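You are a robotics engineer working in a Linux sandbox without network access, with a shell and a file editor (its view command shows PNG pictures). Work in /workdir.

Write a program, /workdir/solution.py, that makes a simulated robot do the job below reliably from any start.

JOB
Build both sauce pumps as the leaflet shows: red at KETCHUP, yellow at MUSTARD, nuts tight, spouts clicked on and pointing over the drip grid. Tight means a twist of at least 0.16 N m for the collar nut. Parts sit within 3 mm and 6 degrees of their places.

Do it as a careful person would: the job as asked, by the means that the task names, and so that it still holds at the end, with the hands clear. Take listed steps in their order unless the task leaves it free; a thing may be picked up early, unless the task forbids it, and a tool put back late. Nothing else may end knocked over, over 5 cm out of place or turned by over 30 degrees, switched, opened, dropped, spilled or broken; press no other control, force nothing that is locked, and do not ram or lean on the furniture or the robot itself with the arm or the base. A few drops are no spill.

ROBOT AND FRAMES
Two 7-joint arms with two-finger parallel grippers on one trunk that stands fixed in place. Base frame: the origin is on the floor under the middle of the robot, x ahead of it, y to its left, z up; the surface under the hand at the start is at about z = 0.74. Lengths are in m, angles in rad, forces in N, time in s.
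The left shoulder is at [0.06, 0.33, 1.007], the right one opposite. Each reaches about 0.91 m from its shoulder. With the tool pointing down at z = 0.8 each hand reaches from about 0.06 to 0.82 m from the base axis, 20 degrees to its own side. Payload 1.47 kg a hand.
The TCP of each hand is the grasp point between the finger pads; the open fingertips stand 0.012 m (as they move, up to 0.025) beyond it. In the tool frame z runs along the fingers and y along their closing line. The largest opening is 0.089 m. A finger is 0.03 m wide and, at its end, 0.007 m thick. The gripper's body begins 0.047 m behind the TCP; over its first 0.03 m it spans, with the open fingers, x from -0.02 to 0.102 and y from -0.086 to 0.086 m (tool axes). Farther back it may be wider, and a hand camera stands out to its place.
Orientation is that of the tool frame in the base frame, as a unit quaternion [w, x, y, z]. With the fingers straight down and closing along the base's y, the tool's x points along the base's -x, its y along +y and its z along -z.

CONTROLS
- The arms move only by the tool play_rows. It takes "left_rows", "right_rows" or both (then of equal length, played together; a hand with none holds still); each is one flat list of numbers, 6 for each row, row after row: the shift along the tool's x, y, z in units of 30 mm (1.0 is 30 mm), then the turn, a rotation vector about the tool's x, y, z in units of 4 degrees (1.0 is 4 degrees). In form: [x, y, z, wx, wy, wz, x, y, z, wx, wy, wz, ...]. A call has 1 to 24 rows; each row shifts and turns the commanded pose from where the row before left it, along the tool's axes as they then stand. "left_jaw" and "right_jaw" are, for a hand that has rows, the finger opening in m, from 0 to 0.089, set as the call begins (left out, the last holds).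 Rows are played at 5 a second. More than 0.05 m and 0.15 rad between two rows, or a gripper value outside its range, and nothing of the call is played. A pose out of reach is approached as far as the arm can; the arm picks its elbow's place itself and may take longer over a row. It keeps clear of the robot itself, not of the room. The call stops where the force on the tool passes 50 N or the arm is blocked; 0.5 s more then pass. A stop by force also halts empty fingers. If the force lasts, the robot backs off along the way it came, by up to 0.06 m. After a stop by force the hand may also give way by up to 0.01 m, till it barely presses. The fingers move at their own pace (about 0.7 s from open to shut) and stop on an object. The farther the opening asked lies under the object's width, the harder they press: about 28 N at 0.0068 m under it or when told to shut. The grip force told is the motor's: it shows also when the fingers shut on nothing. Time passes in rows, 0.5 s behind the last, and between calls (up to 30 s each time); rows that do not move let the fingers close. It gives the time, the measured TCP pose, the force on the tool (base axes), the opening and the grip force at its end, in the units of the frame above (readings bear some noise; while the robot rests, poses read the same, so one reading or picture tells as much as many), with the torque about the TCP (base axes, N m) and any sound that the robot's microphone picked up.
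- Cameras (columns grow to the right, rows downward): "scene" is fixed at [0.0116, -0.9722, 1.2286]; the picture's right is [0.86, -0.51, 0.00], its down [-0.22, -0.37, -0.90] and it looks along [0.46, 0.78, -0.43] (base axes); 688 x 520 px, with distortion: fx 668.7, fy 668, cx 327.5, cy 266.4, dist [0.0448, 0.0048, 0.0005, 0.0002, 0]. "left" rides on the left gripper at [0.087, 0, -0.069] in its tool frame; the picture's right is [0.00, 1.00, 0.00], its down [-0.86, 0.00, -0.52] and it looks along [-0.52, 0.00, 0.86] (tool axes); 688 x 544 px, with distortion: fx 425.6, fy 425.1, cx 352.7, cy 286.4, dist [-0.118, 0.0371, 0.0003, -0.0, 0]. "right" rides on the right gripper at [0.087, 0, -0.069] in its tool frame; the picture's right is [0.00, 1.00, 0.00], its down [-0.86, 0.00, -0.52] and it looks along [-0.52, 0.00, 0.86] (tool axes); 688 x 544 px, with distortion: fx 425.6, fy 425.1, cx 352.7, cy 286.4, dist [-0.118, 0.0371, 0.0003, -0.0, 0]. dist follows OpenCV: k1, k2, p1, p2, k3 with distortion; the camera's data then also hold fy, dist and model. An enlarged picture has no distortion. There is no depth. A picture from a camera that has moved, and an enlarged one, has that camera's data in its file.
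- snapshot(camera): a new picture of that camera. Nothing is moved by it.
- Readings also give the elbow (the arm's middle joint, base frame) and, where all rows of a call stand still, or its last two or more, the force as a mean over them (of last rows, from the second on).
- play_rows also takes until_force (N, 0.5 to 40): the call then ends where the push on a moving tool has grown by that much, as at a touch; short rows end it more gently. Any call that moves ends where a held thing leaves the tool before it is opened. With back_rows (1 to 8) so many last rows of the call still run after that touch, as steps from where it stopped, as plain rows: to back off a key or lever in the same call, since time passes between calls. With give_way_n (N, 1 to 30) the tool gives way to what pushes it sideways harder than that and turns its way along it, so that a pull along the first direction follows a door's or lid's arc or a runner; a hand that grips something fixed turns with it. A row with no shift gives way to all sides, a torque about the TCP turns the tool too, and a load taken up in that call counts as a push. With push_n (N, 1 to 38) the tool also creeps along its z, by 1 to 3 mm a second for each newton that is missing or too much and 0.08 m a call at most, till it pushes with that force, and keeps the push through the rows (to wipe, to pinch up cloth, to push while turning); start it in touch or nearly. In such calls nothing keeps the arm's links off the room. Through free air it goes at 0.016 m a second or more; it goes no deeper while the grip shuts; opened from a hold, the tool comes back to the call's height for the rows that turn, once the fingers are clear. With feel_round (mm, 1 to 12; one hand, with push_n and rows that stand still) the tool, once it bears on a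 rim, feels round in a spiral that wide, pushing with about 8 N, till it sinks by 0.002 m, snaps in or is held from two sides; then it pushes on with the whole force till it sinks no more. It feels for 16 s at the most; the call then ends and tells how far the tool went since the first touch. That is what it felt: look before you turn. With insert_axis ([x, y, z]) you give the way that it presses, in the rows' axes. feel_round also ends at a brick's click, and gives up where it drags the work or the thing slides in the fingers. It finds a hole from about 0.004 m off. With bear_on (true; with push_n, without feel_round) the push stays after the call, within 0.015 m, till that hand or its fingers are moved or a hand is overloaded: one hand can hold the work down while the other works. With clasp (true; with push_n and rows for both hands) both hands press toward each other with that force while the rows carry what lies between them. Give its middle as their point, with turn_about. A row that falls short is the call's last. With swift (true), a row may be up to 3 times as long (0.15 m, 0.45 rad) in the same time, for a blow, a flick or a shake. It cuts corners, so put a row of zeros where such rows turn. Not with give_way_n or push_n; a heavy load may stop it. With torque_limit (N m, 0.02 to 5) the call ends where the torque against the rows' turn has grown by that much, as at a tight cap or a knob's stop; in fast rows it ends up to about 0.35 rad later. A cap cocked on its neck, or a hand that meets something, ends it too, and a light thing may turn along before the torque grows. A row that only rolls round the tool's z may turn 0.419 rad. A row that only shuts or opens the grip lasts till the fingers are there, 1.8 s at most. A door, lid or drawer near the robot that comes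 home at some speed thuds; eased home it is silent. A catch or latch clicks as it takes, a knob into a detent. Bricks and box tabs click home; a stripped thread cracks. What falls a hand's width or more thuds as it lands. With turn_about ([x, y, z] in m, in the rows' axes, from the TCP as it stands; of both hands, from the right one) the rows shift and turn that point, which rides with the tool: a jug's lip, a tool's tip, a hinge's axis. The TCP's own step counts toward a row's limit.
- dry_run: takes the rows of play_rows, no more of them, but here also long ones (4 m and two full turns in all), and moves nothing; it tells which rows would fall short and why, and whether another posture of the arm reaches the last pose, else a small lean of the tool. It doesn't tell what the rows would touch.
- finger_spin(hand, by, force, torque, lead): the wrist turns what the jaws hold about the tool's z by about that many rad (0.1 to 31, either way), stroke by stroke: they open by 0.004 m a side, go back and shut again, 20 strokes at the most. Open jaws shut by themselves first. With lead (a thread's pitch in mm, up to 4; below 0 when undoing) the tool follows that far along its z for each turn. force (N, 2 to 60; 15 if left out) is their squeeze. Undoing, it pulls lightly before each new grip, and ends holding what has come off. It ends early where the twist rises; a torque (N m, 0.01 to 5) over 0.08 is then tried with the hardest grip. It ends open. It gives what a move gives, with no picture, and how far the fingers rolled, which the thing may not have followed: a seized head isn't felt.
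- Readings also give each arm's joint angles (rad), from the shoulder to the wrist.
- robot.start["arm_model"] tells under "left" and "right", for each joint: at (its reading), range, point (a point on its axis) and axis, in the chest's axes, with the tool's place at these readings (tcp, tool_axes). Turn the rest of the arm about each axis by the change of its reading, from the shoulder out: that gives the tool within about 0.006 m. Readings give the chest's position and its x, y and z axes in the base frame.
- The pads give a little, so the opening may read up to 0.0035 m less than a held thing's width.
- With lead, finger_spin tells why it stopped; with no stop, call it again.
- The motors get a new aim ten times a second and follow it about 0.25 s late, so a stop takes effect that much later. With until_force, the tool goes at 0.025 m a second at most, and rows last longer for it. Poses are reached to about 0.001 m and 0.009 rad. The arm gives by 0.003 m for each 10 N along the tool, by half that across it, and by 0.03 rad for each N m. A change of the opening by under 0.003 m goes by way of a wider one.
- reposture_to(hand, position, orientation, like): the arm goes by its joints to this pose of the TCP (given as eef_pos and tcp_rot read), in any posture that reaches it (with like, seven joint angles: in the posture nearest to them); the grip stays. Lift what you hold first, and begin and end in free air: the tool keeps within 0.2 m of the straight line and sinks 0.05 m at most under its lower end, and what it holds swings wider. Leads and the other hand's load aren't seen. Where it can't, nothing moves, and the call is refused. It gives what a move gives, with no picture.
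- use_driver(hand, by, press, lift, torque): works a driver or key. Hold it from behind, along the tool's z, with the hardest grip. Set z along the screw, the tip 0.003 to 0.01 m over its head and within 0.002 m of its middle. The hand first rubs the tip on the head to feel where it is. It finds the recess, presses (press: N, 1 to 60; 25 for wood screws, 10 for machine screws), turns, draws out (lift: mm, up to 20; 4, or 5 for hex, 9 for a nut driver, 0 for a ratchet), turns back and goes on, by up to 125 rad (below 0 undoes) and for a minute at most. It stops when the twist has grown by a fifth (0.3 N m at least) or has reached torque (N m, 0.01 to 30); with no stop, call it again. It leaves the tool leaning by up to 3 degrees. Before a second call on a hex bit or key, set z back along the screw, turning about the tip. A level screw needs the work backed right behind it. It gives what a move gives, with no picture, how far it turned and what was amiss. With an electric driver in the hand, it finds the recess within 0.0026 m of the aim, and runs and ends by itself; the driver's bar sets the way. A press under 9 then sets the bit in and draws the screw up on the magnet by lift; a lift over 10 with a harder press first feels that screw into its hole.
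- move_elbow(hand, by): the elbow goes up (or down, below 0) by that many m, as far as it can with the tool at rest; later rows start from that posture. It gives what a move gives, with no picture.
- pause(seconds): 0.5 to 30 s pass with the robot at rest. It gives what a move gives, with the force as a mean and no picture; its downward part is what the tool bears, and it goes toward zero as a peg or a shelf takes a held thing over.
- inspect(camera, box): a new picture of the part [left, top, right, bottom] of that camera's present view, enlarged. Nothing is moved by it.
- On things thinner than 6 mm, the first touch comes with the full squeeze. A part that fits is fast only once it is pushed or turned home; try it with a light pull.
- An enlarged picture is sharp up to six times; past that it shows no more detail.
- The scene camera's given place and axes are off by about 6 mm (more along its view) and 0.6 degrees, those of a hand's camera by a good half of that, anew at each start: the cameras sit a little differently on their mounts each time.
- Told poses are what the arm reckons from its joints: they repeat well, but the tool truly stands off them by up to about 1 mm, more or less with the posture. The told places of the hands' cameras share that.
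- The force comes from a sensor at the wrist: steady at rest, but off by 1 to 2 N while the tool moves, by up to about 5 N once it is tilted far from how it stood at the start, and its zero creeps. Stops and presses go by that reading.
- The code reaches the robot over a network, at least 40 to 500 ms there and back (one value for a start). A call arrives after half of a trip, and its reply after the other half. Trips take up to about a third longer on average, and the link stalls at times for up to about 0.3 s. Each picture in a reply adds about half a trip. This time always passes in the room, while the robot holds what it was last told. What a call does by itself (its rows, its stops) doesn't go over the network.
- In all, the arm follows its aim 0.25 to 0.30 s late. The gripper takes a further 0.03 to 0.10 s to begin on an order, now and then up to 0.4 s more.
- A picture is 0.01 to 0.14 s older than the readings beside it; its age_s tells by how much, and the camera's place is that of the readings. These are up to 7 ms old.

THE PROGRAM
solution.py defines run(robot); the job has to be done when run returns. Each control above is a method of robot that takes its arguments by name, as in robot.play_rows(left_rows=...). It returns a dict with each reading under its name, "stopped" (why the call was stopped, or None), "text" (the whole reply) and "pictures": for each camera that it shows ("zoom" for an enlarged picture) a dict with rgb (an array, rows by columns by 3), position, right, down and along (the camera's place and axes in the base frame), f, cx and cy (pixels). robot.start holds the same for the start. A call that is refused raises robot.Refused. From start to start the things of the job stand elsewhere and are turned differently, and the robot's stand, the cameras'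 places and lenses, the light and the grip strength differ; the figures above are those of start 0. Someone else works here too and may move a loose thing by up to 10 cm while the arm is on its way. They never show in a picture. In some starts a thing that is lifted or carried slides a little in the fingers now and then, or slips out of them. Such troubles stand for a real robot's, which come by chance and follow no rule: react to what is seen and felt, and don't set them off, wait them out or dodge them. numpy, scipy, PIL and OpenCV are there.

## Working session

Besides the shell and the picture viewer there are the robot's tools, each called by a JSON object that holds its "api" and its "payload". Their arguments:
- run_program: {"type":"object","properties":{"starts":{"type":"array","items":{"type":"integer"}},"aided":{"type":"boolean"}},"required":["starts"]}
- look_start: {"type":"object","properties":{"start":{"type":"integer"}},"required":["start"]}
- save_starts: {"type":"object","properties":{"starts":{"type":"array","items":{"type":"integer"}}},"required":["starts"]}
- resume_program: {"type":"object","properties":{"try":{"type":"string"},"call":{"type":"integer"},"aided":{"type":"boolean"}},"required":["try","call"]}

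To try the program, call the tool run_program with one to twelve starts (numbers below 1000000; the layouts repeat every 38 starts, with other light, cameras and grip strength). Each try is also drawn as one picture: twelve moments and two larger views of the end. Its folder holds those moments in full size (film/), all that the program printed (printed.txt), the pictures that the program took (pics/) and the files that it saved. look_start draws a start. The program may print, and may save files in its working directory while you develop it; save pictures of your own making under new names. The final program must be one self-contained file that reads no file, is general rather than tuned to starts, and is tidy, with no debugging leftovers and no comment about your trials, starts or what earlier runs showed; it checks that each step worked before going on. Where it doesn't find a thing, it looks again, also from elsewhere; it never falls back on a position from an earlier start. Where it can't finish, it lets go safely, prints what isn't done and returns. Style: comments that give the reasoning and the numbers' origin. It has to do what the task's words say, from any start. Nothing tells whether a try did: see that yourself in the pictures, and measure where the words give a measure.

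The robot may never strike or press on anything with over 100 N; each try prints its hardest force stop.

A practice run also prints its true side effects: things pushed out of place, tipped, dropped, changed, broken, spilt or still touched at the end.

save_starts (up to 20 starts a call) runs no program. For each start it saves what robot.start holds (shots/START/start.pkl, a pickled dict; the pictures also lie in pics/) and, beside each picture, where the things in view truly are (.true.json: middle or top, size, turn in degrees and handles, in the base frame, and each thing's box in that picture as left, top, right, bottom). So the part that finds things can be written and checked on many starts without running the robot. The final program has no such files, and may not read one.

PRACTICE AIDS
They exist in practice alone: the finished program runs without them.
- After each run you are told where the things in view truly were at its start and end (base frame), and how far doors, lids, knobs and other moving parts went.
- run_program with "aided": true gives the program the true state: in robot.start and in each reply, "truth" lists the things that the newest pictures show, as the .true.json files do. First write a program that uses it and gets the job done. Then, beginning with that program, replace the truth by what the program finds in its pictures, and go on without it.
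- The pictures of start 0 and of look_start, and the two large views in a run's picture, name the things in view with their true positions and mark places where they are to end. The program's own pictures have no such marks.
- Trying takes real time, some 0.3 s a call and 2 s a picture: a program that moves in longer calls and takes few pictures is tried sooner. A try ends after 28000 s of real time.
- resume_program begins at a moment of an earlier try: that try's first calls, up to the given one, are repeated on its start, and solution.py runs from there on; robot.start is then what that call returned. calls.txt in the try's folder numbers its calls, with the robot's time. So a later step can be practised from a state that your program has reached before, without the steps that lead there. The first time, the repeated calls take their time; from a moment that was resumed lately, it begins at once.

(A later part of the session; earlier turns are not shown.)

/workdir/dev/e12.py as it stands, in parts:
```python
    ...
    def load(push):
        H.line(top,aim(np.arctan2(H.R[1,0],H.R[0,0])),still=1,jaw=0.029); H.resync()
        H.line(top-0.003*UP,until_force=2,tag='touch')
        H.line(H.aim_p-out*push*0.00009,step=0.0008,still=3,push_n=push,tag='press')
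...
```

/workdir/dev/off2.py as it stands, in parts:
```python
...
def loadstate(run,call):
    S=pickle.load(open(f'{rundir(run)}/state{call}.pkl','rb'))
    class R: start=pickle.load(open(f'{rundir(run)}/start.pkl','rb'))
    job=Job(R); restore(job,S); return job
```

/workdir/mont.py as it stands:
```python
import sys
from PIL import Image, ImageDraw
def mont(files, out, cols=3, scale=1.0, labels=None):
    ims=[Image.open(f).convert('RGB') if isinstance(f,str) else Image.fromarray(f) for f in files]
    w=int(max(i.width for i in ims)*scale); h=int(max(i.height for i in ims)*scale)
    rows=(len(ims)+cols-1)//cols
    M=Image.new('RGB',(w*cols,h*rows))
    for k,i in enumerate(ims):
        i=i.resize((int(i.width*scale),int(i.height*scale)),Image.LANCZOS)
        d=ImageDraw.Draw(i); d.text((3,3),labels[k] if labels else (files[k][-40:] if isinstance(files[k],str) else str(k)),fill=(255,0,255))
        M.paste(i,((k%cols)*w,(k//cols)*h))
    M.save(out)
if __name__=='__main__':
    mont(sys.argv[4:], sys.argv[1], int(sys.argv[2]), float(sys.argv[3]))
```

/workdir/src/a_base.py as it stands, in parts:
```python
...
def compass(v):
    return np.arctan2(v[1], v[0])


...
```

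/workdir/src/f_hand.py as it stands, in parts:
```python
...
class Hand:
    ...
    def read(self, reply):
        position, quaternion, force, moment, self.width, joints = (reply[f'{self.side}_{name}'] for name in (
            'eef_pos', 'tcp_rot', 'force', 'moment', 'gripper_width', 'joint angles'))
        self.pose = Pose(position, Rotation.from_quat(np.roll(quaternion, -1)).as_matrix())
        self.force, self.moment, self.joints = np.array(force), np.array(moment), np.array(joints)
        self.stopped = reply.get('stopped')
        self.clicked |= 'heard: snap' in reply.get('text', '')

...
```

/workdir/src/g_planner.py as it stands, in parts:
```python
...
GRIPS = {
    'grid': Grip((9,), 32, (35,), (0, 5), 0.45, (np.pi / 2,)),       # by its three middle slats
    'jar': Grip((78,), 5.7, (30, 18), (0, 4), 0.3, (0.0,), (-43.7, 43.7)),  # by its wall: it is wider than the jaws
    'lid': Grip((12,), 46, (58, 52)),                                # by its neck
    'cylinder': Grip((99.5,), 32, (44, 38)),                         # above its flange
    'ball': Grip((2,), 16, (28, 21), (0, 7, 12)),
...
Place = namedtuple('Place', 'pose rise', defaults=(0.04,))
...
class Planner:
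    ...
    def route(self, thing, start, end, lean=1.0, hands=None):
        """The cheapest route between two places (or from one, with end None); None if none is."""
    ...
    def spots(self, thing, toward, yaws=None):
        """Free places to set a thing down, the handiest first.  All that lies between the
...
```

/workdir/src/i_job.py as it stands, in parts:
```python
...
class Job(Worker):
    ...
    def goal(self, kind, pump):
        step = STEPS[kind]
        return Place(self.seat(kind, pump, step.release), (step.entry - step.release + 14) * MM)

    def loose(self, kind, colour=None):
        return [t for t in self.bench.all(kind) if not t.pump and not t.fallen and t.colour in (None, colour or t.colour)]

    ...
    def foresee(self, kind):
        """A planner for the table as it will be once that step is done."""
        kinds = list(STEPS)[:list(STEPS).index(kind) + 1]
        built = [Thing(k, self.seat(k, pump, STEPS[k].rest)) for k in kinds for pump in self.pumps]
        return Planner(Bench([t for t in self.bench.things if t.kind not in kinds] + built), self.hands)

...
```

```bash
cd /workdir; cp -r src src_bak_1050; cat dev/off2.py; cat dev/t33.py; cat dev/t52.py; ls runs/040_start37 | head -50; grep -v "^    c" runs/040_start37/log.txt | cut -c1-170 | tail -50
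```

```text
import glob, json, sys, os, re
sys.path.insert(0,'/workdir')
from mont import mont
os.chdir('/workdir')
for f in sorted(glob.glob('/workdir/src/*.py')): exec(compile(open(f).read(),f,'exec'))
def log(*a): print(*a)
STARTS=[0,1,2,3,4,5,6,7,9,10,17,18]
M0={'right':np.array([0.739,-0.783,-5.96,3.4842,-5.8495,-3.3948])*1e-3,'left':np.array([-1.3492,0.9469,7.3325,1.8042,1.0737,0.5131])*1e-3}
def loadv(f,mount=None):
    d=pickle.load(open(f,'rb'))
    if 'picture' in d:
        d['picture']['rgb']=cv2.imdecode(d['picture']['rgb'],1)
        v=View(d['picture'],d['mount'] if mount is None else mount); p,R,w=d['tool']; v.note=d.get('note')
    else:
        pos,ax=d['told']
        v=View(dict(rgb=cv2.imdecode(d['rgb'],1),position=pos,right=ax[:,0],down=ax[:,1],along=ax[:,2],f=d['f'][0],fy=d['f'][1],cx=d['c'][0],cy=d['c'][1],dist=d['dist']),np.zeros(6) if mount is None else mount)
        p,R,w=d['tool']
    v.tool=Pose(p,R); v.width=w; v.cover(finger_solids(w),v.tool); v.name=os.path.basename(f); v.side='left' if 'left' in v.name else 'right'
    return v
def runviews(s,pat='',run='021'): return [loadv(f) for f in sorted(glob.glob(f'/workdir/runs/{run}_start{s}/v*.pkl')) if re.search(pat,os.path.basename(f))]
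def runtruth(s,run='021'): return pickle.load(open(f'/workdir/runs/{run}_start{s}/truth.pkl','rb'))
def tfoot(t): return np.r_[t['centre'][:2], t['centre'][2]-t['size'][2]/2]
def draw(v,items,k=1,img=None):
    img=cv2.resize(v.rgb,None,fx=k,fy=k,interpolation=cv2.INTER_CUBIC) if img is None else img
    for shape,pose in items:
        for u,w in v.project(shape.outline(pose,v.eye)[:,:3]):
            if abs(u)<2000 and abs(w)<2000: cv2.circle(img,(int(round(((u+.5)*k-.5)*8)),int(round(((w+.5)*k-.5)*8))),5,(255,0,255),-1,cv2.LINE_AA,3)
    return img
def residuals(v,shape,pose):
    eye=pose.inverse()@v.eye; out=[]
    for e in shape.edges[:6]+[s.flanks(eye) for s in shape.flanks]:
        e=shape.visible(e,eye)
        if len(e)<3: out.append('-'); continue
        E=np.c_[pose@e[:,:3],e[:,3:]@pose.R.T]
        found,n,hit,clear=find_edges(v,E,3); px=v.project(E[:,:3])
        rad=unit(e[:,:3]*[1,1,0])@pose.R.T
        g=((v.project(E[:,:3]+1e-3*rad)-px)*n).sum(1); miss=((found-px)*n).sum(1)
        m=hit&(np.abs(g)>0.5)
        out.append(f'{np.median(miss[m]/g[m]):+.2f}±{np.std(miss[m]/g[m]):.2f}({m.sum()}/{clear.sum()})' if m.sum()>2 else '-')
    return ' '.join(out)
def calviews(s,pat=''):
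    M=pickle.load(open('/workdir/dev/mounts.pkl','rb')); vs=runviews(s,pat)
    for v in vs: v.remount(M[s,v.side])
    return vs
def rect(views,pose,hx,hy,z,res):
    xs,ys=spread(hx,res),spread(hy,res)[::-1]
    G=pose@np.stack(list(np.meshgrid(xs,ys))+[np.full((len(ys),len(xs)),z)],-1); tot=0; W=1e-6
    for v in views:
        rgb,ok=v.sample(v.project(G)); w=(ok*np.exp(-(apart(G,v.eye)/0.2)**2))[...,None]; tot=tot+rgb*w; W=W+w
    return tot/W
def ruler(img,hx,hy,res,step=0.01):
    img=np.ascontiguousarray(np.clip(img,0,255).astype(np.uint8)); H,W=img.shape[:2]
    for x in spread(hx,step):
        u=int(round(W//2+x/res)); cv2.line(img,(u,0),(u,6),(255,0,255),1)
        if round(x/step)%2==0: cv2.putText(img,str(round(x*1e3)),(u-10,18),0,0.35,(255,0,255))
    for y in spread(hy,step):
        w=int(round(H//2-y/res)); cv2.line(img,(0,w),(6,w),(255,0,255),1)
        if round(y/step)%2==0: cv2.putText(img,str(round(y*1e3)),(8,w+4),0,0.35,(255,0,255))
    return img
def tune(make,par,cases,leeway=[.01,.01,0,0,0,.05],iters=4,span=3,prior=1.0):
    """cases: (views,pose). make(**par)->Shape. Joint GN on params with per-case planar pose."""
    names=list(par); x=np.array([par[n] for n in names],float); x0=x.copy(); poses=[c[1] for c in cases]
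    def rows(S,eye): return np.concatenate(S.edges+[s.flanks(eye) for s in S.flanks])
    for it in range(iters):
        S=make(**dict(zip(names,x))); Sd=[make(**dict(zip(names,x+1e-6*d))) for d in np.eye(len(x))]
        H=np.eye(len(x))/prior**2; g=(x0-x)/prior**2; Q=[]
        for i,(vs,_) in enumerate(cases):
            poses[i],q=fit(vs,S,poses[i],leeway); P=poses[i]; Q.append(np.sort(q)[-2:].mean())
            n=len(x); Hc=np.zeros((n+6,n+6)); gc=np.zeros(n+6); Hc[n:,n:]=np.diag(1/(np.array(leeway)+1e-7)**2)
            for v in vs:
                eye=P.inverse()@v.eye; e=rows(S,eye); vis=~np.any([s.hides(e[:,:3],eye) for s in S.solids],0)
                E=np.c_[P@e[:,:3],e[:,3:]@P.R.T][vis]; f,nn,hit,_=find_edges(v,E,span if it<2 else 2); px=v.project(E[:,:3]); miss=((f-px)*nn).sum(1)
                J=[]
                for s2 in Sd:
                    e2=rows(s2,eye); J.append(((v.project(P@e2[vis,:3])-px)*nn).sum(1)/1e-6 if len(e2)==len(e) else 0*miss)
                J+=[((v.project(E[:,:3]+1e-5*m)-px)*nn).sum(1)/1e-5 for m in list(np.eye(3))+[np.cross(a,E[:,:3]-P.p) for a in np.eye(3)]]
                J=np.stack(J,1); w=hit/(1+(miss/(1.0 if it<2 else .6))**2); Hc+=J.T@(J*w[:,None]); gc+=J.T@(w*miss)
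            K=Hc[:n,n:]@np.linalg.inv(Hc[n:,n:]); H+=Hc[:n,:n]-K@Hc[n:,:n]; g+=gc[:n]-K@gc[n:]
        x=x+np.linalg.solve(H,g)
    print(' '.join(f'{n}={a:.2f}±{s:.2f}' for n,a,s in zip(names,x,np.sqrt(np.diag(np.linalg.inv(H))))),'q',np.round(np.percentile(Q,[0,50,100]),2))
    return dict(zip(names,x)),poses
_SH={}
def rundir(run): return run if str(run).startswith('/') else (glob.glob(f'/workdir/runs/{run}') + glob.glob(f'/workdir/runs/{run}*'))[0]
def shots(run):
    d=rundir(run)
    if d not in _SH: _SH[d]={s['call']:s for s in pickle.load(open(d+'/shots.pkl','rb'))}
    return _SH[d]
def shot(run,call):
    d=rundir(run); s=shots(run)[call]; fs=sorted([f for f in glob.glob(f'{d}/pics/*.png') if not os.path.basename(f).startswith('000')],key=lambda f:int(os.path.basename(f).split('_')[0])); f=fs[list(shots(run)).index(call)-len(shots(run))]
    P=json.load(open(f[:-4]+'.json')); P['rgb']=cv2.imread(f)[...,::-1].copy()
    v=View(P,s['mount']); v.tool=Pose(*s['tool'][:2]); v.width=s['tool'][2]; v.cover(finger_solids(v.width),v.tool); v.s=s; v.side=s['side']; v.number=call
    return v
def loadstate(run,call):
    S=pickle.load(open(f'{rundir(run)}/state{call}.pkl','rb'))
    class R: start=pickle.load(open(f'{rundir(run)}/start.pkl','rb'))
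    job=Job(R); restore(job,S); return job
exec(open('/workdir/dev/off2.py').read())
job=loadstate(sys.argv[1],int(sys.argv[2])); kind=sys.argv[3]
for t in job.bench.things: print(t,t.pose,t.pump and t.pump.colour)
pump=job.pumps[0]
for thing in job.loose(kind):
    t0=time.time(); print(thing,thing.pose)
    r=job.planner.route(thing,Place(thing.pose),None); print(' take',r and (r.cost,r.hand.side,r.grasp,r.opening),time.time()-t0)
    for p in job.pumps:
        r=job.planner.route(thing,Place(thing.pose),job.goal(kind,p),GRIPS[kind].lean); print(' direct',p.colour,r and (r.cost,r.hand.side,r.grasp,r.opening),time.time()-t0)
        r=job.planner.route(thing,job.goal(kind,p),None,GRIPS[kind].lean); print(' at goal',p.colour,r and (r.cost,r.hand.side,r.grasp,r.opening),time.time()-t0)
    print(' blocker',job.planner.blocker(thing))
    r=job.planner.relay(thing,job.goal(kind,pump),job.foresee(kind)); print(' relay',r and (r[0],r[1].pose),time.time()-t0)
# plan-only rehearsal of the whole job; seed>0 scatters the loose parts anew
exec(open('/workdir/dev/off2.py').read())
import time
def log(*a): pass
def checkpoint(j): pass
def first_state(run):
    for st in sorted(int(re.findall(r'\d+',os.path.basename(f))[0]) for f in glob.glob(f'runs/{run}/state*.pkl')):
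        S=pickle.load(open(f'runs/{run}/state{st}.pkl','rb'))
        if S['pumps'] and not any(n for _,_,n in S['pumps']): return st
runs={}
for d in sorted(glob.glob('runs/03[4-9]_*')):
    r=os.path.basename(d)
    if os.path.exists(d+'/start.pkl') and first_state(r): runs[int(r.split('start')[1])%38]=r
class Dry(Job):
    def sight_seat(self,*a): return True
    def pick(self,thing,route): self.moving=thing; self.costs.append((thing.kind,round(route.cost,1)))
    def set_down(self,hand,pose,opening): self.moving.pose=pose; self.relays.append(self.moving.kind)
    def insert(self,*a): pass
    def let_go(self,*a): pass
    def accept(self,hand,thing,pump):
        thing.pose=self.seat(thing.kind,pump,STEPS[thing.kind].rest); thing.pump,pump.parts[thing.kind]=pump,thing
    def tighten(self,pump):
        self.strokes(pump.parts['nut']); pump.parts['tight nut']=1
    def recover(self):
        if self.last_seen is not None: raise RuntimeError('lost')
def scatter(job,rng):
    st=job.stand.pose.p
    for t in job.bench.all('cylinder','ball','spring','ring','nut'):
        if rng.random()<0.5: continue
        for _ in range(300):
            p=np.r_[t.pose.p[:2]+rng.uniform(-0.2,0.2,2),0]
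            if not(0.37<p[0]<0.86 and -0.69<p[1]<0.55): continue
            if sideways(p,job.bench.columns(spare=[t]+job.bench.all('tray'))).min()<t.shape.radius+0.025: continue
            if sideways(p,np.concatenate([x.columns() for x in job.bench.all('tray')])).min()<t.shape.radius+0.001: continue
            t.pose=Pose(p).at_height(job.bench.floor(p)); break
seed0,part=int(sys.argv[1]),int(sys.argv[2])
for seed in range(seed0,int(sys.argv[3])):
  for i,(lay,run) in enumerate(sorted(runs.items())):
    if i%2!=part: continue
    try: job=loadstate(run,first_state(run))
    except Exception as e: print(lay,'load',e); continue
    job.__class__=Dry; job.costs=[]; job.relays=[]; t0=time.time()
    if job.bench.missing(): print(lay,'missing',job.bench.missing()); continue
    if seed: scatter(job,np.random.default_rng(seed*100+lay))
    try:
        for name,pump in job.steps(): job.achieve(name,pump)
        out='ok'
    except Exception as e: out=f'FAIL {name} {e} {job.last_seen}'
    print(seed,lay,run,out,'relays',job.relays,'hard',[c for c in job.costs if c[1]>3.5],f'{time.time()-t0:.0f}s',flush=True)
calls.txt
film
film.png
log.txt
pics
printed.txt
shots.pkl
solution.py
start.pkl
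state103.pkl
state116.pkl
state146.pkl
state196.pkl
state209.pkl
state258.pkl
state271.pkl
state90.pkl
   cylinder 0.76/0.76 0.66/0.78 0.39/0.24 0.30/0.30
   spring 0.70/0.54 0.72/0.45 0.48/0.39 0.34/0.37
   ball 0.64/0.47 0.52/0.22 0.41/0.27
found lid [724.0 94.6 744.0 y-0.0 t0.0] 
found lid [717.0 -356.5 744.0 y-0.0 t0.0] 
found yellow spout [564.1 -412.5 744.0 y90.2 t0.0] 
found red spout [550.7 133.7 744.0 y102.3 t0.0] 
found nut [564.2 -519.6 744.0 y0.0 t0.0] 
found nut [699.3 349.2 740.0 y0.0 t0.0] 
found yellow plunger [629.3 -461.3 744.0 y0.0 t0.0] 
found red plunger [628.9 181.8 744.0 y0.0 t0.0] 
found ring [484.3 -179.9 740.0 y-0.0 t0.0] 
found ring [479.0 138.7 744.0 y-0.0 t0.0] 
found cylinder [556.4 -606.5 740.0 y0.0 t0.0] 
found spring [496.4 -257.4 740.0 y0.0 t0.0] 
found spring [609.1 351.5 740.0 y0.0 t0.0] 
   cylinder 0.66/0.78 0.39/0.24 0.30/0.30 0.32/0.27 0.29/0.29
found cylinder [827.5 217.8 740.0 y0.0 t0.0] 
  examined cylinder c90 0.63 cylinder [827.4 217.9 740.0 y-47.8 t0.0] 1.00 
   ball 0.64/0.47 0.52/0.22 0.41/0.27
found ball [822.4 -416.3 740.0 y-3.8 t0.0] 
found ball [760.0 300.4 740.0 y3.5 t0.0] 
  examined ball c103 0.79 ball [822.3 -416.8 740.0 y0.0 t0.0] 1.00 
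   ball 0.52/0.22 0.41/0.27
found ball [760.0 300.4 740.0 y3.5 t0.0] 
  examined ball c116 0.71 ball [758.7 298.2 740.0 y0.0 t0.0] 1.00 
labels -118
STEP grid red c116 cpu 78 wall 497
ROUTE grid [497.2 -434.5 744.0 y90.2 t0.0] right [0.0 0.0 33.9 y90.0 t0.0] cost 0.17 opening 0.035
  measure stand c120 share 0.61 any [670.2 -132.1 740.0 y-178.2 t0.0] moved [ 0.4 -0.  -0. ] 
  measure grid c125 share 0.84 dark [497.4 -434.6 744.0 y90.0 t0.0] moved [ 0.3 -0.1 -0. ] 
  ref grid c130 share 0.80
  held grid c138 share 0.52 foot [-0.4  0.2 -0. ] turn [-0.1 -0.2  0.3] fit  dead 
  above [668.6 -72.6 820.3 y1.5 t0.1] 
  depth left -0.1 after 0 [0.1 0.5]
  measure grid c146 share 0.76 dark [667.7 -71.7 748.0 y-178.8 t0.0] moved [-0.7  1.   0. ] 
  seat True [-0.7  1.   0. ] well [-63.5  88.6] -0.6
STEP jar red c146 cpu 80 wall 539
SETBACK no hand can move the red jar
SEARCH [150, 153, 156, 159, 162, 165, 168, 171, 175, 178, 181, 184, 187, 190, 193, 196] 16
   jar 0.86/0.88
found red jar [723.6 214.6 744.0 y-0.0 t0.0] 
  examined jar c209 0.79 red jar [723.8 214.4 744.0 y-0.8 t0.0] 1.00 
SETBACK no hand can move the red jar
SEARCH [212, 215, 218, 221, 224, 227, 230, 233, 237, 240, 243, 246, 249, 252, 255, 258] 16
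   jar 0.86/0.88
found red jar [723.7 214.5 744.0 y-0.0 t0.0] 
  examined jar c271 0.82 red jar [724.1 214.6 744.0 y5.8 t0.0] 1.00 
SETBACK no hand can move the red jar
END [['grid'], []] cpu 132
```

```bash
cd /workdir; python dev/t33.py 040_start37 146 jar
```

```text
leaflet [847.9 -137.8 740.0 y-12.4 t0.0] None
tray [619.2 155.0 740.0 y-90.2 t0.0] None
tray [619.4 -434.9 740.0 y-90.0 t0.0] None
stand [670.2 -132.1 740.0 y-178.2 t0.0] None
yellow jar [724.2 -494.7 744.0 y-0.0 t0.0] None
red jar [723.6 214.5 744.0 y-0.0 t0.0] None
lid [724.0 94.6 744.0 y-0.0 t0.0] None
lid [717.0 -356.5 744.0 y-0.0 t0.0] None
yellow spout [564.1 -412.5 744.0 y90.2 t0.0] None
red spout [550.7 133.7 744.0 y102.3 t0.0] None
nut [564.2 -519.6 744.0 y0.0 t0.0] None
nut [699.3 349.2 740.0 y0.0 t0.0] None
yellow plunger [629.3 -461.3 744.0 y0.0 t0.0] None
red plunger [628.9 181.8 744.0 y0.0 t0.0] None
ring [484.3 -179.9 740.0 y-0.0 t0.0] None
ring [479.0 138.7 744.0 y-0.0 t0.0] None
cylinder [556.4 -606.5 740.0 y0.0 t0.0] None
spring [496.4 -257.4 740.0 y0.0 t0.0] None
spring [609.1 351.5 740.0 y0.0 t0.0] None
cylinder [827.4 217.9 740.0 y-47.8 t0.0] None
ball [822.3 -416.8 740.0 y0.0 t0.0] None
ball [758.7 298.2 740.0 y0.0 t0.0] None
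grid [667.7 -71.7 748.0 y-178.8 t0.0] red
yellow jar [724.2 -494.7 744.0 y-0.0 t0.0]
 take (np.float64(0.0974644626405298), 'right', [0.0 -43.7 103.1 y0.0 t0.0], 0.03) 0.23774981498718262
 direct red (np.float64(0.3301020327903354), 'right', [0.0 43.7 103.1 y0.0 t0.0], 0.03) 0.5047261714935303
 at goal red (np.float64(0.2307588997024283), 'right', [0.0 43.7 103.1 y0.0 t0.0], 0.03) 0.649874210357666
 direct yellow (np.float64(0.10503861104417732), 'right', [0.0 -43.7 103.1 y0.0 t0.0], 0.03) 0.8167762756347656
 at goal yellow (np.float64(0.007574148403647518), 'right', [0.0 -43.7 103.1 y0.0 t0.0], 0.03) 1.0214478969573975
 blocker yellow plunger
 relay (np.float64(0.47535269845991657), [710.0 -480.0 744.0 y0.0 t0.0]) 1.9715838432312012
red jar [723.6 214.5 744.0 y-0.0 t0.0]
 take (np.float64(0.05580916713789535), 'left', [0.0 -43.7 103.1 y0.0 t0.0], 0.03) 0.15421223640441895
 direct red None 0.5163431167602539
 at goal red (np.float64(0.2307588997024283), 'right', [0.0 43.7 103.1 y0.0 t0.0], 0.03) 0.607515811920166
 direct yellow (np.float64(0.9036531247679118), 'left', [-3.6 -43.7 106.4 y0.0 t17.2], 0.03) 0.856252908706665
 at goal yellow (np.float64(0.007574148403647518), 'right', [0.0 -43.7 103.1 y0.0 t0.0], 0.03) 0.9657444953918457
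 blocker red plunger
 relay None 2.4966986179351807
```

View /workdir/runs/040_start37/film.png

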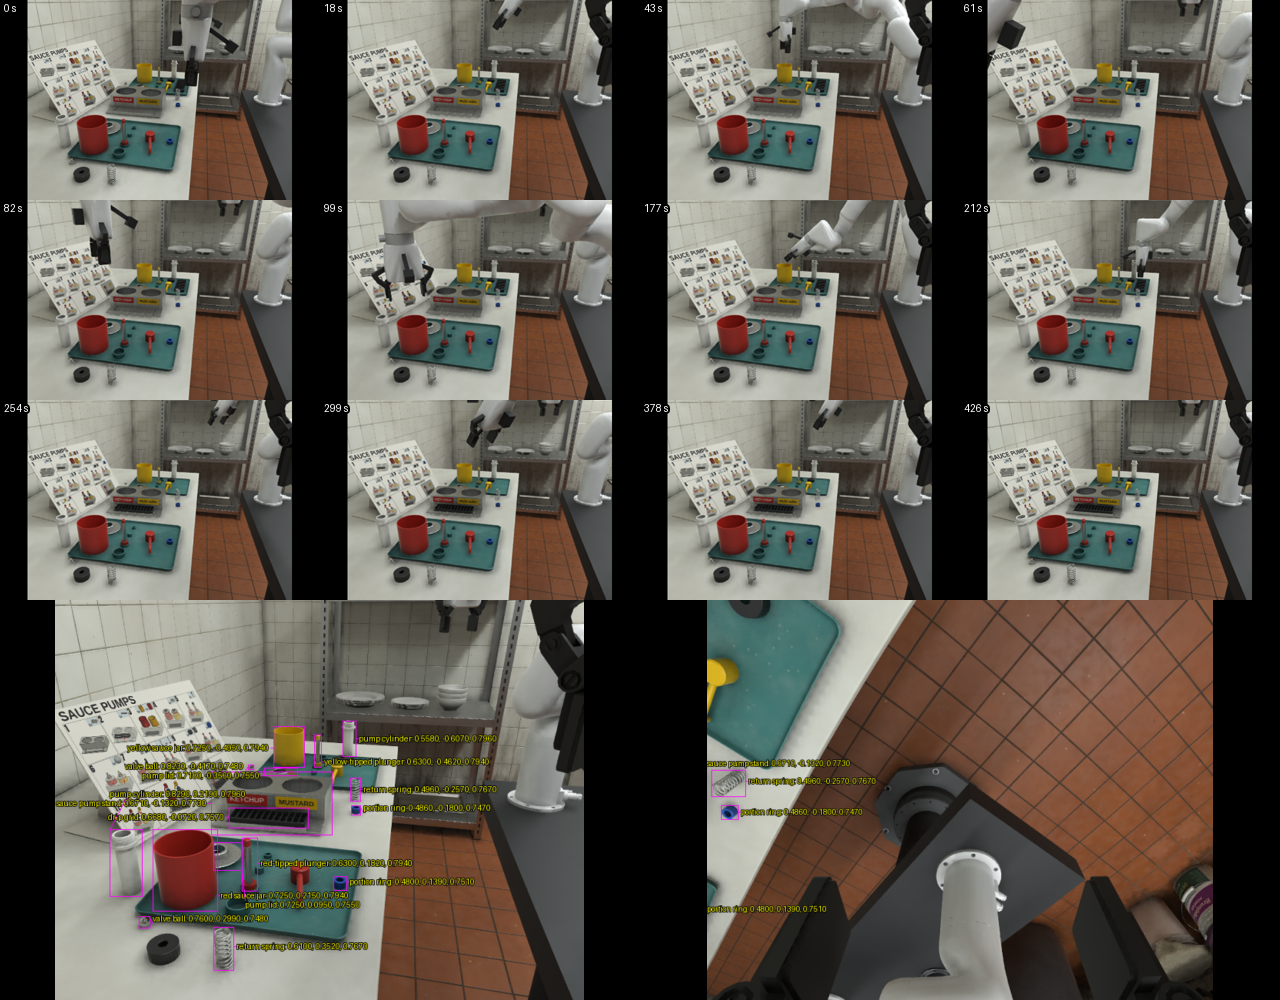

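```bash
cd /workdir; cat > dev/t53.py <<'E'
exec(open('/workdir/dev/off2.py').read())
job=loadstate('040_start37',146); pump=job.pumps[0]
thing=job.loose('jar','red')[0]; end=job.goal('jar',pump); later=job.foresee('jar')
print(end.pose)
for spot in job.planner.spots(thing,end.pose.p):
    a=job.planner.route(thing,Place(thing.pose),spot); b=later.route(thing,spot,end,0.3); c=job.planner.route(thing,spot,end,0.3)
    print(spot.pose, a and (round(a.cost,2),a.hand.side), b and (round(b.cost,2),b.hand.side), c and (round(c.cost,2),c.hand.side))
for lean in (0.3,0.45,0.6,0.75,0.9):
    r=job.planner.route(thing,Place(thing.pose),end,lean); print(lean,r and (r.cost,r.hand.side,r.grasp))
E
python dev/t53.py
```

```text
[731.1 -160.3 748.0 y-178.2 t0.0]
[710.0 220.0 744.0 y0.0 t0.0] (np.float64(0.09), 'left') None None
0.3 None
0.45 None
0.6 (np.float64(2.065871767568666), 'left', [-10.9 -43.7 107.2 y0.0 t34.4])
0.75 (np.float64(2.065871767568666), 'left', [-10.9 -43.7 107.2 y0.0 t34.4])
0.9 (np.float64(2.065871767568666), 'left', [-10.9 -43.7 107.2 y0.0 t34.4])
```

```bash
cd /workdir; cat > dev/t54.py <<'E'
exec(open('/workdir/dev/off2.py').read())
def first_state(run):
    for st in sorted(int(re.findall(r'\d+',os.path.basename(f))[0]) for f in glob.glob(f'runs/{run}/state*.pkl')):
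        S=pickle.load(open(f'runs/{run}/state{st}.pkl','rb'))
        if S['pumps'] and not any(n for _,_,n in S['pumps']): return st
runs={}
for d in sorted(glob.glob('runs/03[4-9]_*')+glob.glob('runs/04*')):
    r=os.path.basename(d)
    if os.path.exists(d+'/start.pkl') and first_state(r): runs[int(r.split('start')[1])%38]=r
for lay,run in sorted(runs.items()):
    S=pickle.load(open(f'runs/{run}/state{first_state(run)}.pkl','rb'))
    T=S['things']; f=lambda t: f"({t['p'][0]:.2f},{t['p'][1]:+.2f},{np.degrees(compass(t['R'][:,0])):.0f})"
    P=np.array([t['p'] for t in T if t['kind'] in GRIPS])
    print(lay,'stand',*[f(t) for t in T if t['kind']=='stand'],'trays',*[f(t) for t in T if t['kind']=='tray'],'leaf',*[f(t) for t in T if t['kind']=='leaflet'],'red',S['pumps'][0][1],*[f"({t['p'][0]:.2f},{t['p'][1]:+.2f})" for t in T if t['kind']=='jar' and t['colour']=='red'],'x',P[:,0].min().round(2),P[:,0].max().round(2),'y',P[:,1].min().round(2),P[:,1].max().round(2))
E
python dev/t54.py; ls shots | tr '\n' ' '
```

```text
0 stand (0.44,-0.04,178) trays (0.42,-0.38,-90) (0.42,+0.20,-90) leaf (0.71,+0.02,-9) red -60 (0.52,+0.26) x 0.29 0.88 y -0.73 0.42
1 stand (0.61,-0.15,173) trays (0.62,+0.11,-90) (0.61,-0.51,-85) leaf (0.87,-0.23,-9) red -60 (0.73,+0.17) x 0.49 0.84 y -0.6 0.29
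2 stand (0.54,-0.01,-10) trays (0.52,+0.26,-90) (0.52,-0.33,-90) leaf (0.77,+0.07,-6) red -60 (0.62,+0.32) x 0.34 0.68 y -0.53 0.44
3 stand (0.62,-0.09,-90) trays (0.62,+0.21,-90) (0.62,-0.38,-90) leaf (0.87,+0.11,-15) red -60 (0.72,+0.43) x 0.41 0.77 y -0.58 0.43
5 stand (0.52,-0.14,13) trays (0.53,-0.43,-88) (0.49,+0.15,-88) leaf (0.77,-0.12,-7) red -60 (0.52,+0.34) x 0.34 0.64 y -0.64 0.34
6 stand (0.58,-0.18,-89) trays (0.57,+0.11,-90) (0.60,-0.47,-91) leaf (0.81,-0.24,-1) red -60 (0.67,+0.17) x 0.39 0.82 y -0.65 0.61
7 stand (0.56,-0.00,-99) trays (0.56,-0.30,-90) (0.55,+0.29,-88) leaf (0.85,+0.12,14) red -60 (0.65,+0.35) x 0.4 0.78 y -0.52 0.55
8 stand (0.56,+0.03,-89) trays (0.57,-0.28,-90) (0.57,+0.31,-90) leaf (0.87,+0.20,-9) red -60 (0.68,+0.37) x 0.38 0.77 y -0.48 0.46
10 stand (0.58,-0.13,-99) trays (0.63,-0.42,-89) (0.62,+0.16,-90) leaf (0.86,-0.05,0) red -60 (0.72,+0.22) x 0.43 0.86 y -0.66 0.34
11 stand (0.59,-0.20,-88) trays (0.57,-0.49,-90) (0.59,+0.09,-92) leaf (0.83,-0.17,-13) red -60 (0.70,+0.15) x 0.39 0.72 y -0.72 0.27
12 stand (0.59,-0.19,12) trays (0.50,-0.47,-90) (0.52,+0.11,-90) leaf (0.77,-0.16,-6) red -60 (0.62,+0.17) x 0.34 0.72 y -0.71 0.32
14 stand (0.60,-0.05,-87) trays (0.55,+0.28,-91) (0.57,-0.33,-90) leaf (0.84,-0.01,3) red -60 (0.66,+0.34) x 0.42 0.78 y -0.53 0.34
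15 stand (0.63,-0.02,-91) trays (0.62,+0.26,-90) (0.62,-0.34,-90) leaf (0.92,+0.03,-14) red -60 (0.73,+0.31) x 0.42 0.84 y -0.54 0.48
16 stand (0.67,-0.14,174) trays (0.60,+0.18,-91) (0.62,-0.38,-90) leaf (0.90,+0.00,-13) red -60 (0.70,+0.24) x 0.42 0.75 y -0.61 0.4
17 stand (0.68,-0.13,-0) trays (0.61,-0.42,-91) (0.61,+0.12,-94) leaf (0.88,-0.09,-12) red -60 (0.72,+0.17) x 0.46 0.9 y -0.67 0.31
18 stand (0.68,-0.15,-168) trays (0.60,-0.42,-91) (0.60,+0.15,-88) leaf (0.89,-0.16,17) red -60 (0.70,+0.22) x 0.47 0.92 y -0.65 0.33
19 stand (0.58,-0.00,-90) trays (0.57,-0.29,-90) (0.57,+0.29,-92) leaf (0.85,+0.10,6) red -60 (0.67,+0.34) x 0.37 0.75 y -0.49 0.49
20 stand (0.59,-0.14,-175) trays (0.62,+0.16,-90) (0.62,-0.43,-90) leaf (0.90,-0.11,2) red -60 (0.72,+0.22) x 0.42 0.79 y -0.62 0.35
21 stand (0.59,-0.12,-93) trays (0.62,+0.16,-90) (0.62,-0.43,-90) leaf (0.88,-0.09,-4) red -60 (0.73,+0.22) x 0.43 0.83 y -0.63 0.37
22 stand (0.65,-0.20,-92) trays (0.62,+0.11,-90) (0.62,-0.49,-90) leaf (0.90,-0.16,8) red -60 (0.73,+0.17) x 0.44 0.81 y -0.68 0.27
23 stand (0.53,-0.07,94) trays (0.42,+0.21,-90) (0.42,-0.38,-90) leaf (0.68,-0.01,12) red -60 (0.52,+0.27) x 0.25 0.62 y -0.53 0.36
24 stand (0.58,-0.06,177) trays (0.52,+0.19,-90) (0.52,-0.39,-90) leaf (0.76,+0.03,-8) red -60 (0.62,+0.25) x 0.37 0.84 y -0.57 0.41
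25 stand (0.63,-0.05,-14) trays (0.62,-0.33,-90) (0.63,+0.30,-93) leaf (0.85,+0.04,1) red -60 (0.75,+0.37) x 0.43 0.82 y -0.53 0.37
26 stand (0.70,-0.21,-94) trays (0.60,+0.08,-94) (0.62,-0.48,-90) leaf (0.91,-0.14,19) red -60 (0.72,+0.13) x 0.42 0.82 y -0.65 0.29
27 stand (0.71,-0.16,-91) trays (0.62,-0.43,-90) (0.62,+0.13,-85) leaf (0.90,-0.01,-6) red -60 (0.72,+0.20) x 0.43 0.86 y -0.64 0.33
28 stand (0.44,-0.25,-96) trays (0.47,-0.57,-78) (0.47,+0.05,-89) leaf (0.77,-0.10,-12) red -60 (0.57,+0.11) x 0.33 0.67 y -0.72 0.25
29 stand (0.45,-0.13,-12) trays (0.50,+0.17,-89) (0.52,-0.43,-92) leaf (0.81,-0.08,1) red -60 (0.60,+0.24) x 0.37 0.73 y -0.64 0.24
30 stand (0.67,-0.03,-88) trays (0.67,-0.33,-90) (0.67,+0.25,-90) leaf (0.95,+0.12,6) red -60 (0.77,+0.31) x 0.48 0.86 y -0.56 0.49
31 stand (0.61,-0.17,-88) trays (0.62,-0.44,-90) (0.65,+0.14,-89) leaf (0.90,-0.01,-12) red -60 (0.70,+0.36) x 0.42 0.87 y -0.62 0.36
32 stand (0.58,-0.01,-176) trays (0.59,-0.33,-91) (0.56,+0.24,-88) leaf (0.84,+0.07,13) red -60 (0.66,+0.31) x 0.4 0.78 y -0.54 0.47
33 stand (0.52,-0.14,-90) trays (0.53,+0.19,-84) (0.52,-0.43,-90) leaf (0.82,+0.00,-10) red -60 (0.63,+0.28) x 0.36 0.67 y -0.63 0.28
34 stand (0.65,-0.17,-179) trays (0.62,+0.16,-90) (0.62,-0.44,-90) leaf (0.93,-0.02,-18) red -60 (0.73,+0.22) x 0.44 0.73 y -0.65 0.36
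35 stand (0.58,-0.09,-88) trays (0.59,+0.19,-94) (0.56,-0.36,-91) leaf (0.80,+0.05,4) red -60 (0.70,+0.25) x 0.39 0.81 y -0.57 0.39
36 stand (0.36,+0.01,-3) trays (0.42,+0.31,-90) (0.42,-0.28,-90) leaf (0.63,+0.03,10) red -60 (0.53,+0.37) x 0.24 0.75 y -0.48 0.49
37 stand (0.67,-0.13,-178) trays (0.62,+0.15,-90) (0.62,-0.43,-90) leaf (0.85,-0.14,-12) red -60 (0.72,+0.21) x 0.48 0.83 y -0.61 0.35
0 1 10 11 12 13 14 15 16 17 18 19 2 3 4 5 6 7 8 9 
```

View /workdir/runs/040_start36/film.png

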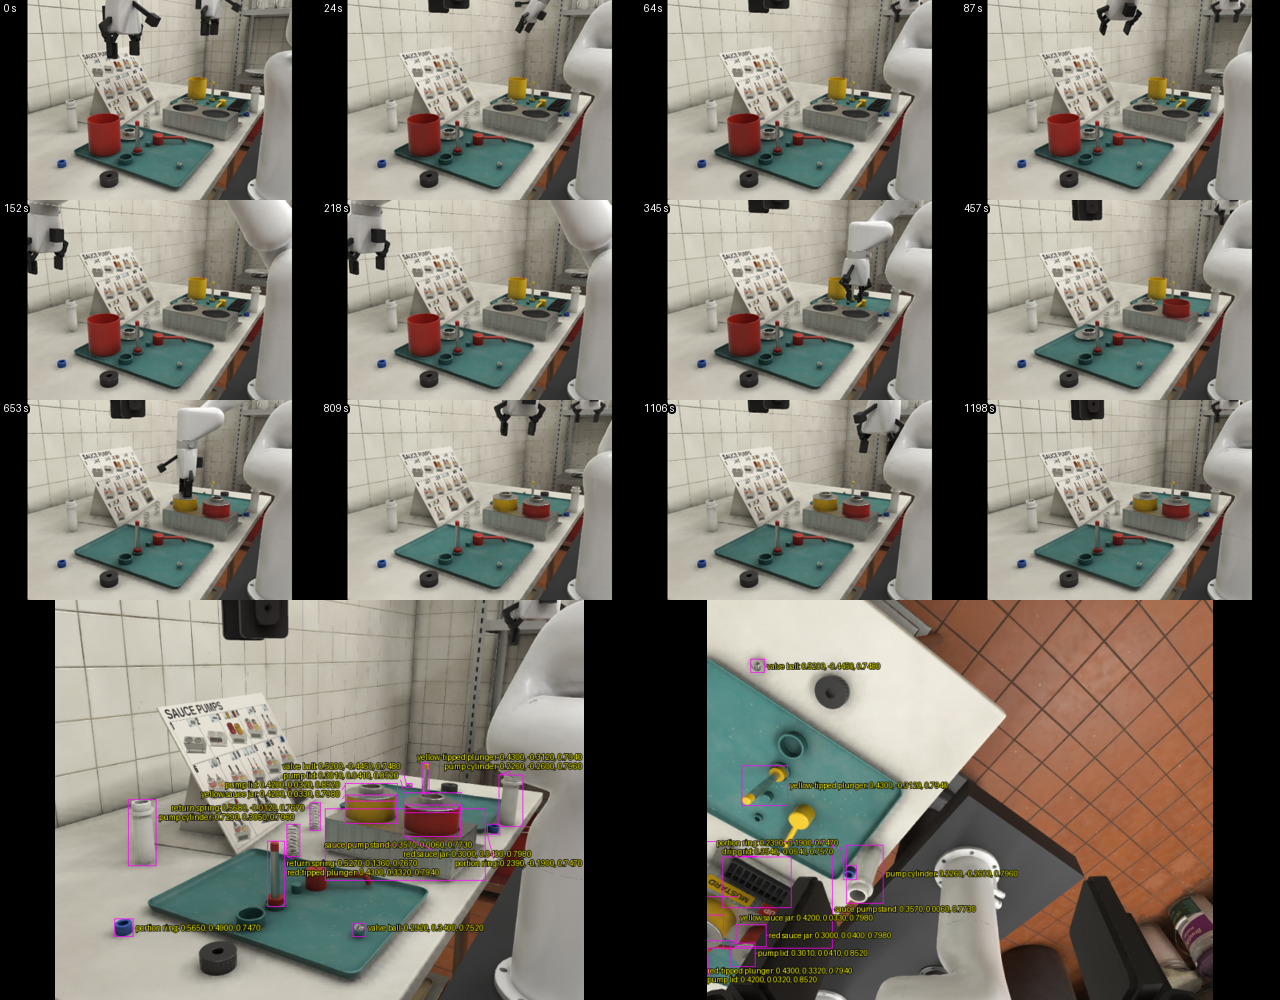

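```bash
cd /workdir; grep -v "^    c" runs/040_start36/log.txt | cut -c1-200 | sed -n 1,70p; cat dev/t34.py; cat dev/show.py
```

```text
leaflet 65 39 [654.4 -133.6 740.0 y9.9 t0.0] 1.68 [[13.0, 14.0, 105.0, 107.0], [-53.0, -53.0, 115.0, 127.0], [25.0, 26.0, 178.0, 184.0]]
jars {'yellow': (np.float64(0.8937504816210455), [527.7 -336.6 742.0 y0.0 t0.0])}
calibrated right [527.7 -336.6 744.0 y0.0 t0.0] [ 4.23 -2.44  2.94 -3.62  6.75  2.89] 1.0
leaflet 251 192 [637.3 25.6 740.0 y8.7 t0.0] 1.75 [[15.0, 15.0, 111.0, 113.0], [-218.0, -217.0, 168.0, 172.0], [25.0, 25.0, 195.0, 199.0]]
jars {'red': (np.float64(0.8191915638032506), [530.1 359.3 742.0 y0.0 t0.0])}
calibrated left [530.1 359.3 744.0 y0.0 t0.0] [-2.25 -0.91 -8.24 -9.12  2.06 -6.77] 0.99
leaflet 277 222 [633.1 29.7 740.0 y9.9 t0.0] 1.74 [[10.0, 15.0, 117.0, 117.0], [-225.0, -222.0, 165.0, 170.0], [21.0, 25.0, 202.0, 206.0]]
   tray 0.70/0.89 0.68/0.83 0.00/0.54 0.00/0.52
   stand 0.87/0.71 0.54/0.46 0.27/0.35
   grid 0.73/0.56 0.72/0.57 0.57/0.62
   jar 0.97/0.88 0.97/0.87
found tray [421.1 306.0 740.0 y-90.1 t0.0] 
found tray [421.6 -283.9 740.0 y-90.1 t0.0] 
found stand [357.8 6.4 740.0 y-3.1 t0.0] 
found grid [299.5 -312.2 744.0 y90.3 t0.0] 
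found yellow jar [526.4 -344.5 744.0 y-0.0 t0.0] 
found red jar [525.0 365.5 744.0 y0.0 t0.0] 
   lid 0.98/0.83 0.96/0.83 0.26/0.41 0.33/0.31
   spout 0.87/0.93 0.85/0.83 0.30/0.41 0.00/0.35
   nut 0.94/0.88 0.96/0.78 0.43/0.47 0.00/0.43
   plunger 0.92/0.70 0.91/0.66 0.00/0.27
   ring 0.99/0.86 0.94/0.77
   cylinder 0.75/0.77 0.29/0.29 0.25/0.32 0.32/0.25
   spring 0.69/0.52 0.74/0.43 0.52/0.60 0.38/0.65
   ball 0.81/0.69 0.71/0.44 0.41/0.25 0.00/0.28
found lid [525.1 245.6 744.0 y-0.0 t0.0] 
found lid [526.2 -224.5 744.0 y-0.0 t0.0] 
found yellow spout [365.8 -262.5 744.0 y90.2 t0.0] 
found red spout [414.0 243.4 744.0 y-148.0 t0.0] 
found nut [407.7 482.8 740.0 y0.0 t0.0] 
found nut [418.4 -476.4 740.0 y0.0 t0.0] 
found yellow plunger [431.2 -311.5 744.0 y0.0 t0.0] 
found red plunger [430.0 332.3 744.0 y0.0 t0.0] 
found ring [565.1 489.8 740.0 y-0.0 t0.0] 
found ring [239.6 -189.3 740.0 y0.0 t0.0] 
found cylinder [729.1 305.3 740.0 y0.0 t0.0] 
found spring [569.2 -11.4 740.0 y-0.0 t0.0] 
found spring [526.7 137.0 740.0 y-0.0 t0.0] 
found ball [292.1 340.3 744.0 y-2.1 t0.0] 
found ball [520.8 -444.3 740.0 y-1.2 t0.0] 
   cylinder 0.29/0.29 0.25/0.32 0.32/0.25 0.26/0.31 0.34/0.20
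  suspects cylinder 0.59 [719.0, 317.0, 798.0] 0.57 [742.0, 293.0, 797.0] 0.56 [715.0, 314.0, 797.0] 0.51 [459.0, 491.0, 766.0] 0.45 [747.0, 284.0, 801.0]
  examined cylinder c92 0.43 cylinder [707.1 328.3 745.0 y133.6 t17.2] 0.96 
  examined cylinder c106 0.42 cylinder [713.4 336.4 746.0 y116.7 t19.1] 0.94 
  examined cylinder c120 0.43 cylinder [751.6 282.3 743.9 y-45.1 t17.2] 0.96 
  examined cylinder c132 0.21 cylinder [454.3 563.3 752.8 y90.2 t59.1] 0.51 
labels -137
STEP grid red c132 cpu 157 wall 777
  rescue cylinder cost 1.82 left w31/47 tool [731.2 310.1 788.5 y-64.1 t46.8] -> [550.7 74.8 791.7 y15.0 t30.0] part [570.0 80.0 739.0 y30.0 t0.0]
ROUTE grid [299.5 -312.2 744.0 y90.3 t0.0] right [0.0 0.0 33.9 y90.0 t0.0] cost 0.08 opening 0.035
  measure stand c136 share 0.81 any [358.4 5.6 740.0 y-3.2 t0.0] moved [ 0.7 -0.8  0. ] 
  measure grid c139 share 0.73 dark [299.3 -284.9 744.0 y90.1 t0.0] moved [-0.2 27.3 -0. ] 
  ref grid c144 share 0.84
  held grid c152 share 0.67 foot [ 0.7 -0.2  0. ] turn [-0.   0.6 -0.5] fit  dead 
  above [355.3 -53.2 819.7 y-3.3 t0.2] 
  caught 7.7 [1.  0.5] [0.5 0.8 1.7] [-41.  25.]
  depth left -0.2 after 1 [-0.3  0.9]
  measure grid c163 share 0.85 dark [354.9 -53.8 748.0 y-3.5 t0.0] moved [-0.3  0.   0. ] 
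  seat True [-0.3  0.   0. ] well [ 54.7 -92.7] -0.3
STEP jar red c163 cpu 336 wall 1195
  rescue cylinder cost 1.82 left w31/47 tool [731.2 310.1 788.5 y-64.1 t46.8] -> [550.7 74.8 791.7 y15.0 t30.0] part [570.0 80.0 739.0 y30.0 t0.0]
ROUTE red jar [525.0 365.5 744.0 y0.0 t0.0] left [0.0 -43.7 103.1 y0.0 t0.0] cost 0.01 opening 0.03
  measure stand c167 share 0.83 any [357.8 6.3 740.0 y-3.0 t0.0] moved [-0.7  0.7  0. ] 
  measure red jar c170 share 1.00 red [524.8 365.4 744.0 y0.0 t0.0] moved [-0.2 -0.1  0. ] 
  ref red jar c175 share 0.98
  held red jar c184 share 0.99 foot [-0.3  0.6  0. ] turn [0.1 0.2 0.5] fit  dead 
  above [299.7 39.5 819.8 y-62.8 t0.2] 
  depth left -0.2 after 0 [-0.2 -0.5]
  measure red jar c192 share 1.00 red [300.2 39.4 748.0 y-3.0 t0.0] moved [ 0.8 -0.  -0. ] 
  seat True [ 0.8 -0.  -0. ] well [ 0.8 -0. ] 0.0
exec(open('/workdir/dev/off2.py').read())
# run statecall kind call call ... : identify from these close-ups, then plan
run,st,kind=sys.argv[1],int(sys.argv[2]),sys.argv[3]
job=loadstate(run,st); views=[shot(run,int(c)) for c in sys.argv[4:]]; place=views[0].s['place']
t0=time.time(); m,thing=Searcher(job.bench,kind).identify(views,place); TRUTH[:]=views[0].s['truth']
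print(m,thing and (thing.pose,versus(thing)),time.time()-t0)
if thing:
    job.bench.things.append(thing)
    cv2.imwrite('v/a.png',np.hstack([cv2.resize(draw(v,[(FALLEN[kind],thing.pose)]),None,fx=.5,fy=.5,interpolation=cv2.INTER_AREA) for v in views])[...,::-1])
    for p in (job.planner,job.close_planner):
        r=p.can_take(thing); print(r and (r.hand.side,r.grasp,r.opening),time.time()-t0)
exec(open('/workdir/dev/off2.py').read())
ims=[]
for a in sys.argv[1:]:
    run,c=a.split(':'); v=shot(run,int(c.rstrip('b'))); s=v.s
    P=Pose(*s['before' if c.endswith('b') else 'pose']) if 'pose' in s else None
    im=draw(v,[(SHAPES[s['kind']],P)] if P and s['kind'] in SHAPES else []); im=cv2.resize(im,None,fx=0.66,fy=0.66,interpolation=cv2.INTER_AREA); cv2.putText(im,a,(2,12),0,0.45,(255,0,255)); ims.append(im)
while len(ims)%3: ims.append(ims[0]*0)
cv2.imwrite('v/a.png',np.vstack([np.hstack(ims[i:i+3]) for i in range(0,len(ims),3)])[...,::-1])
```

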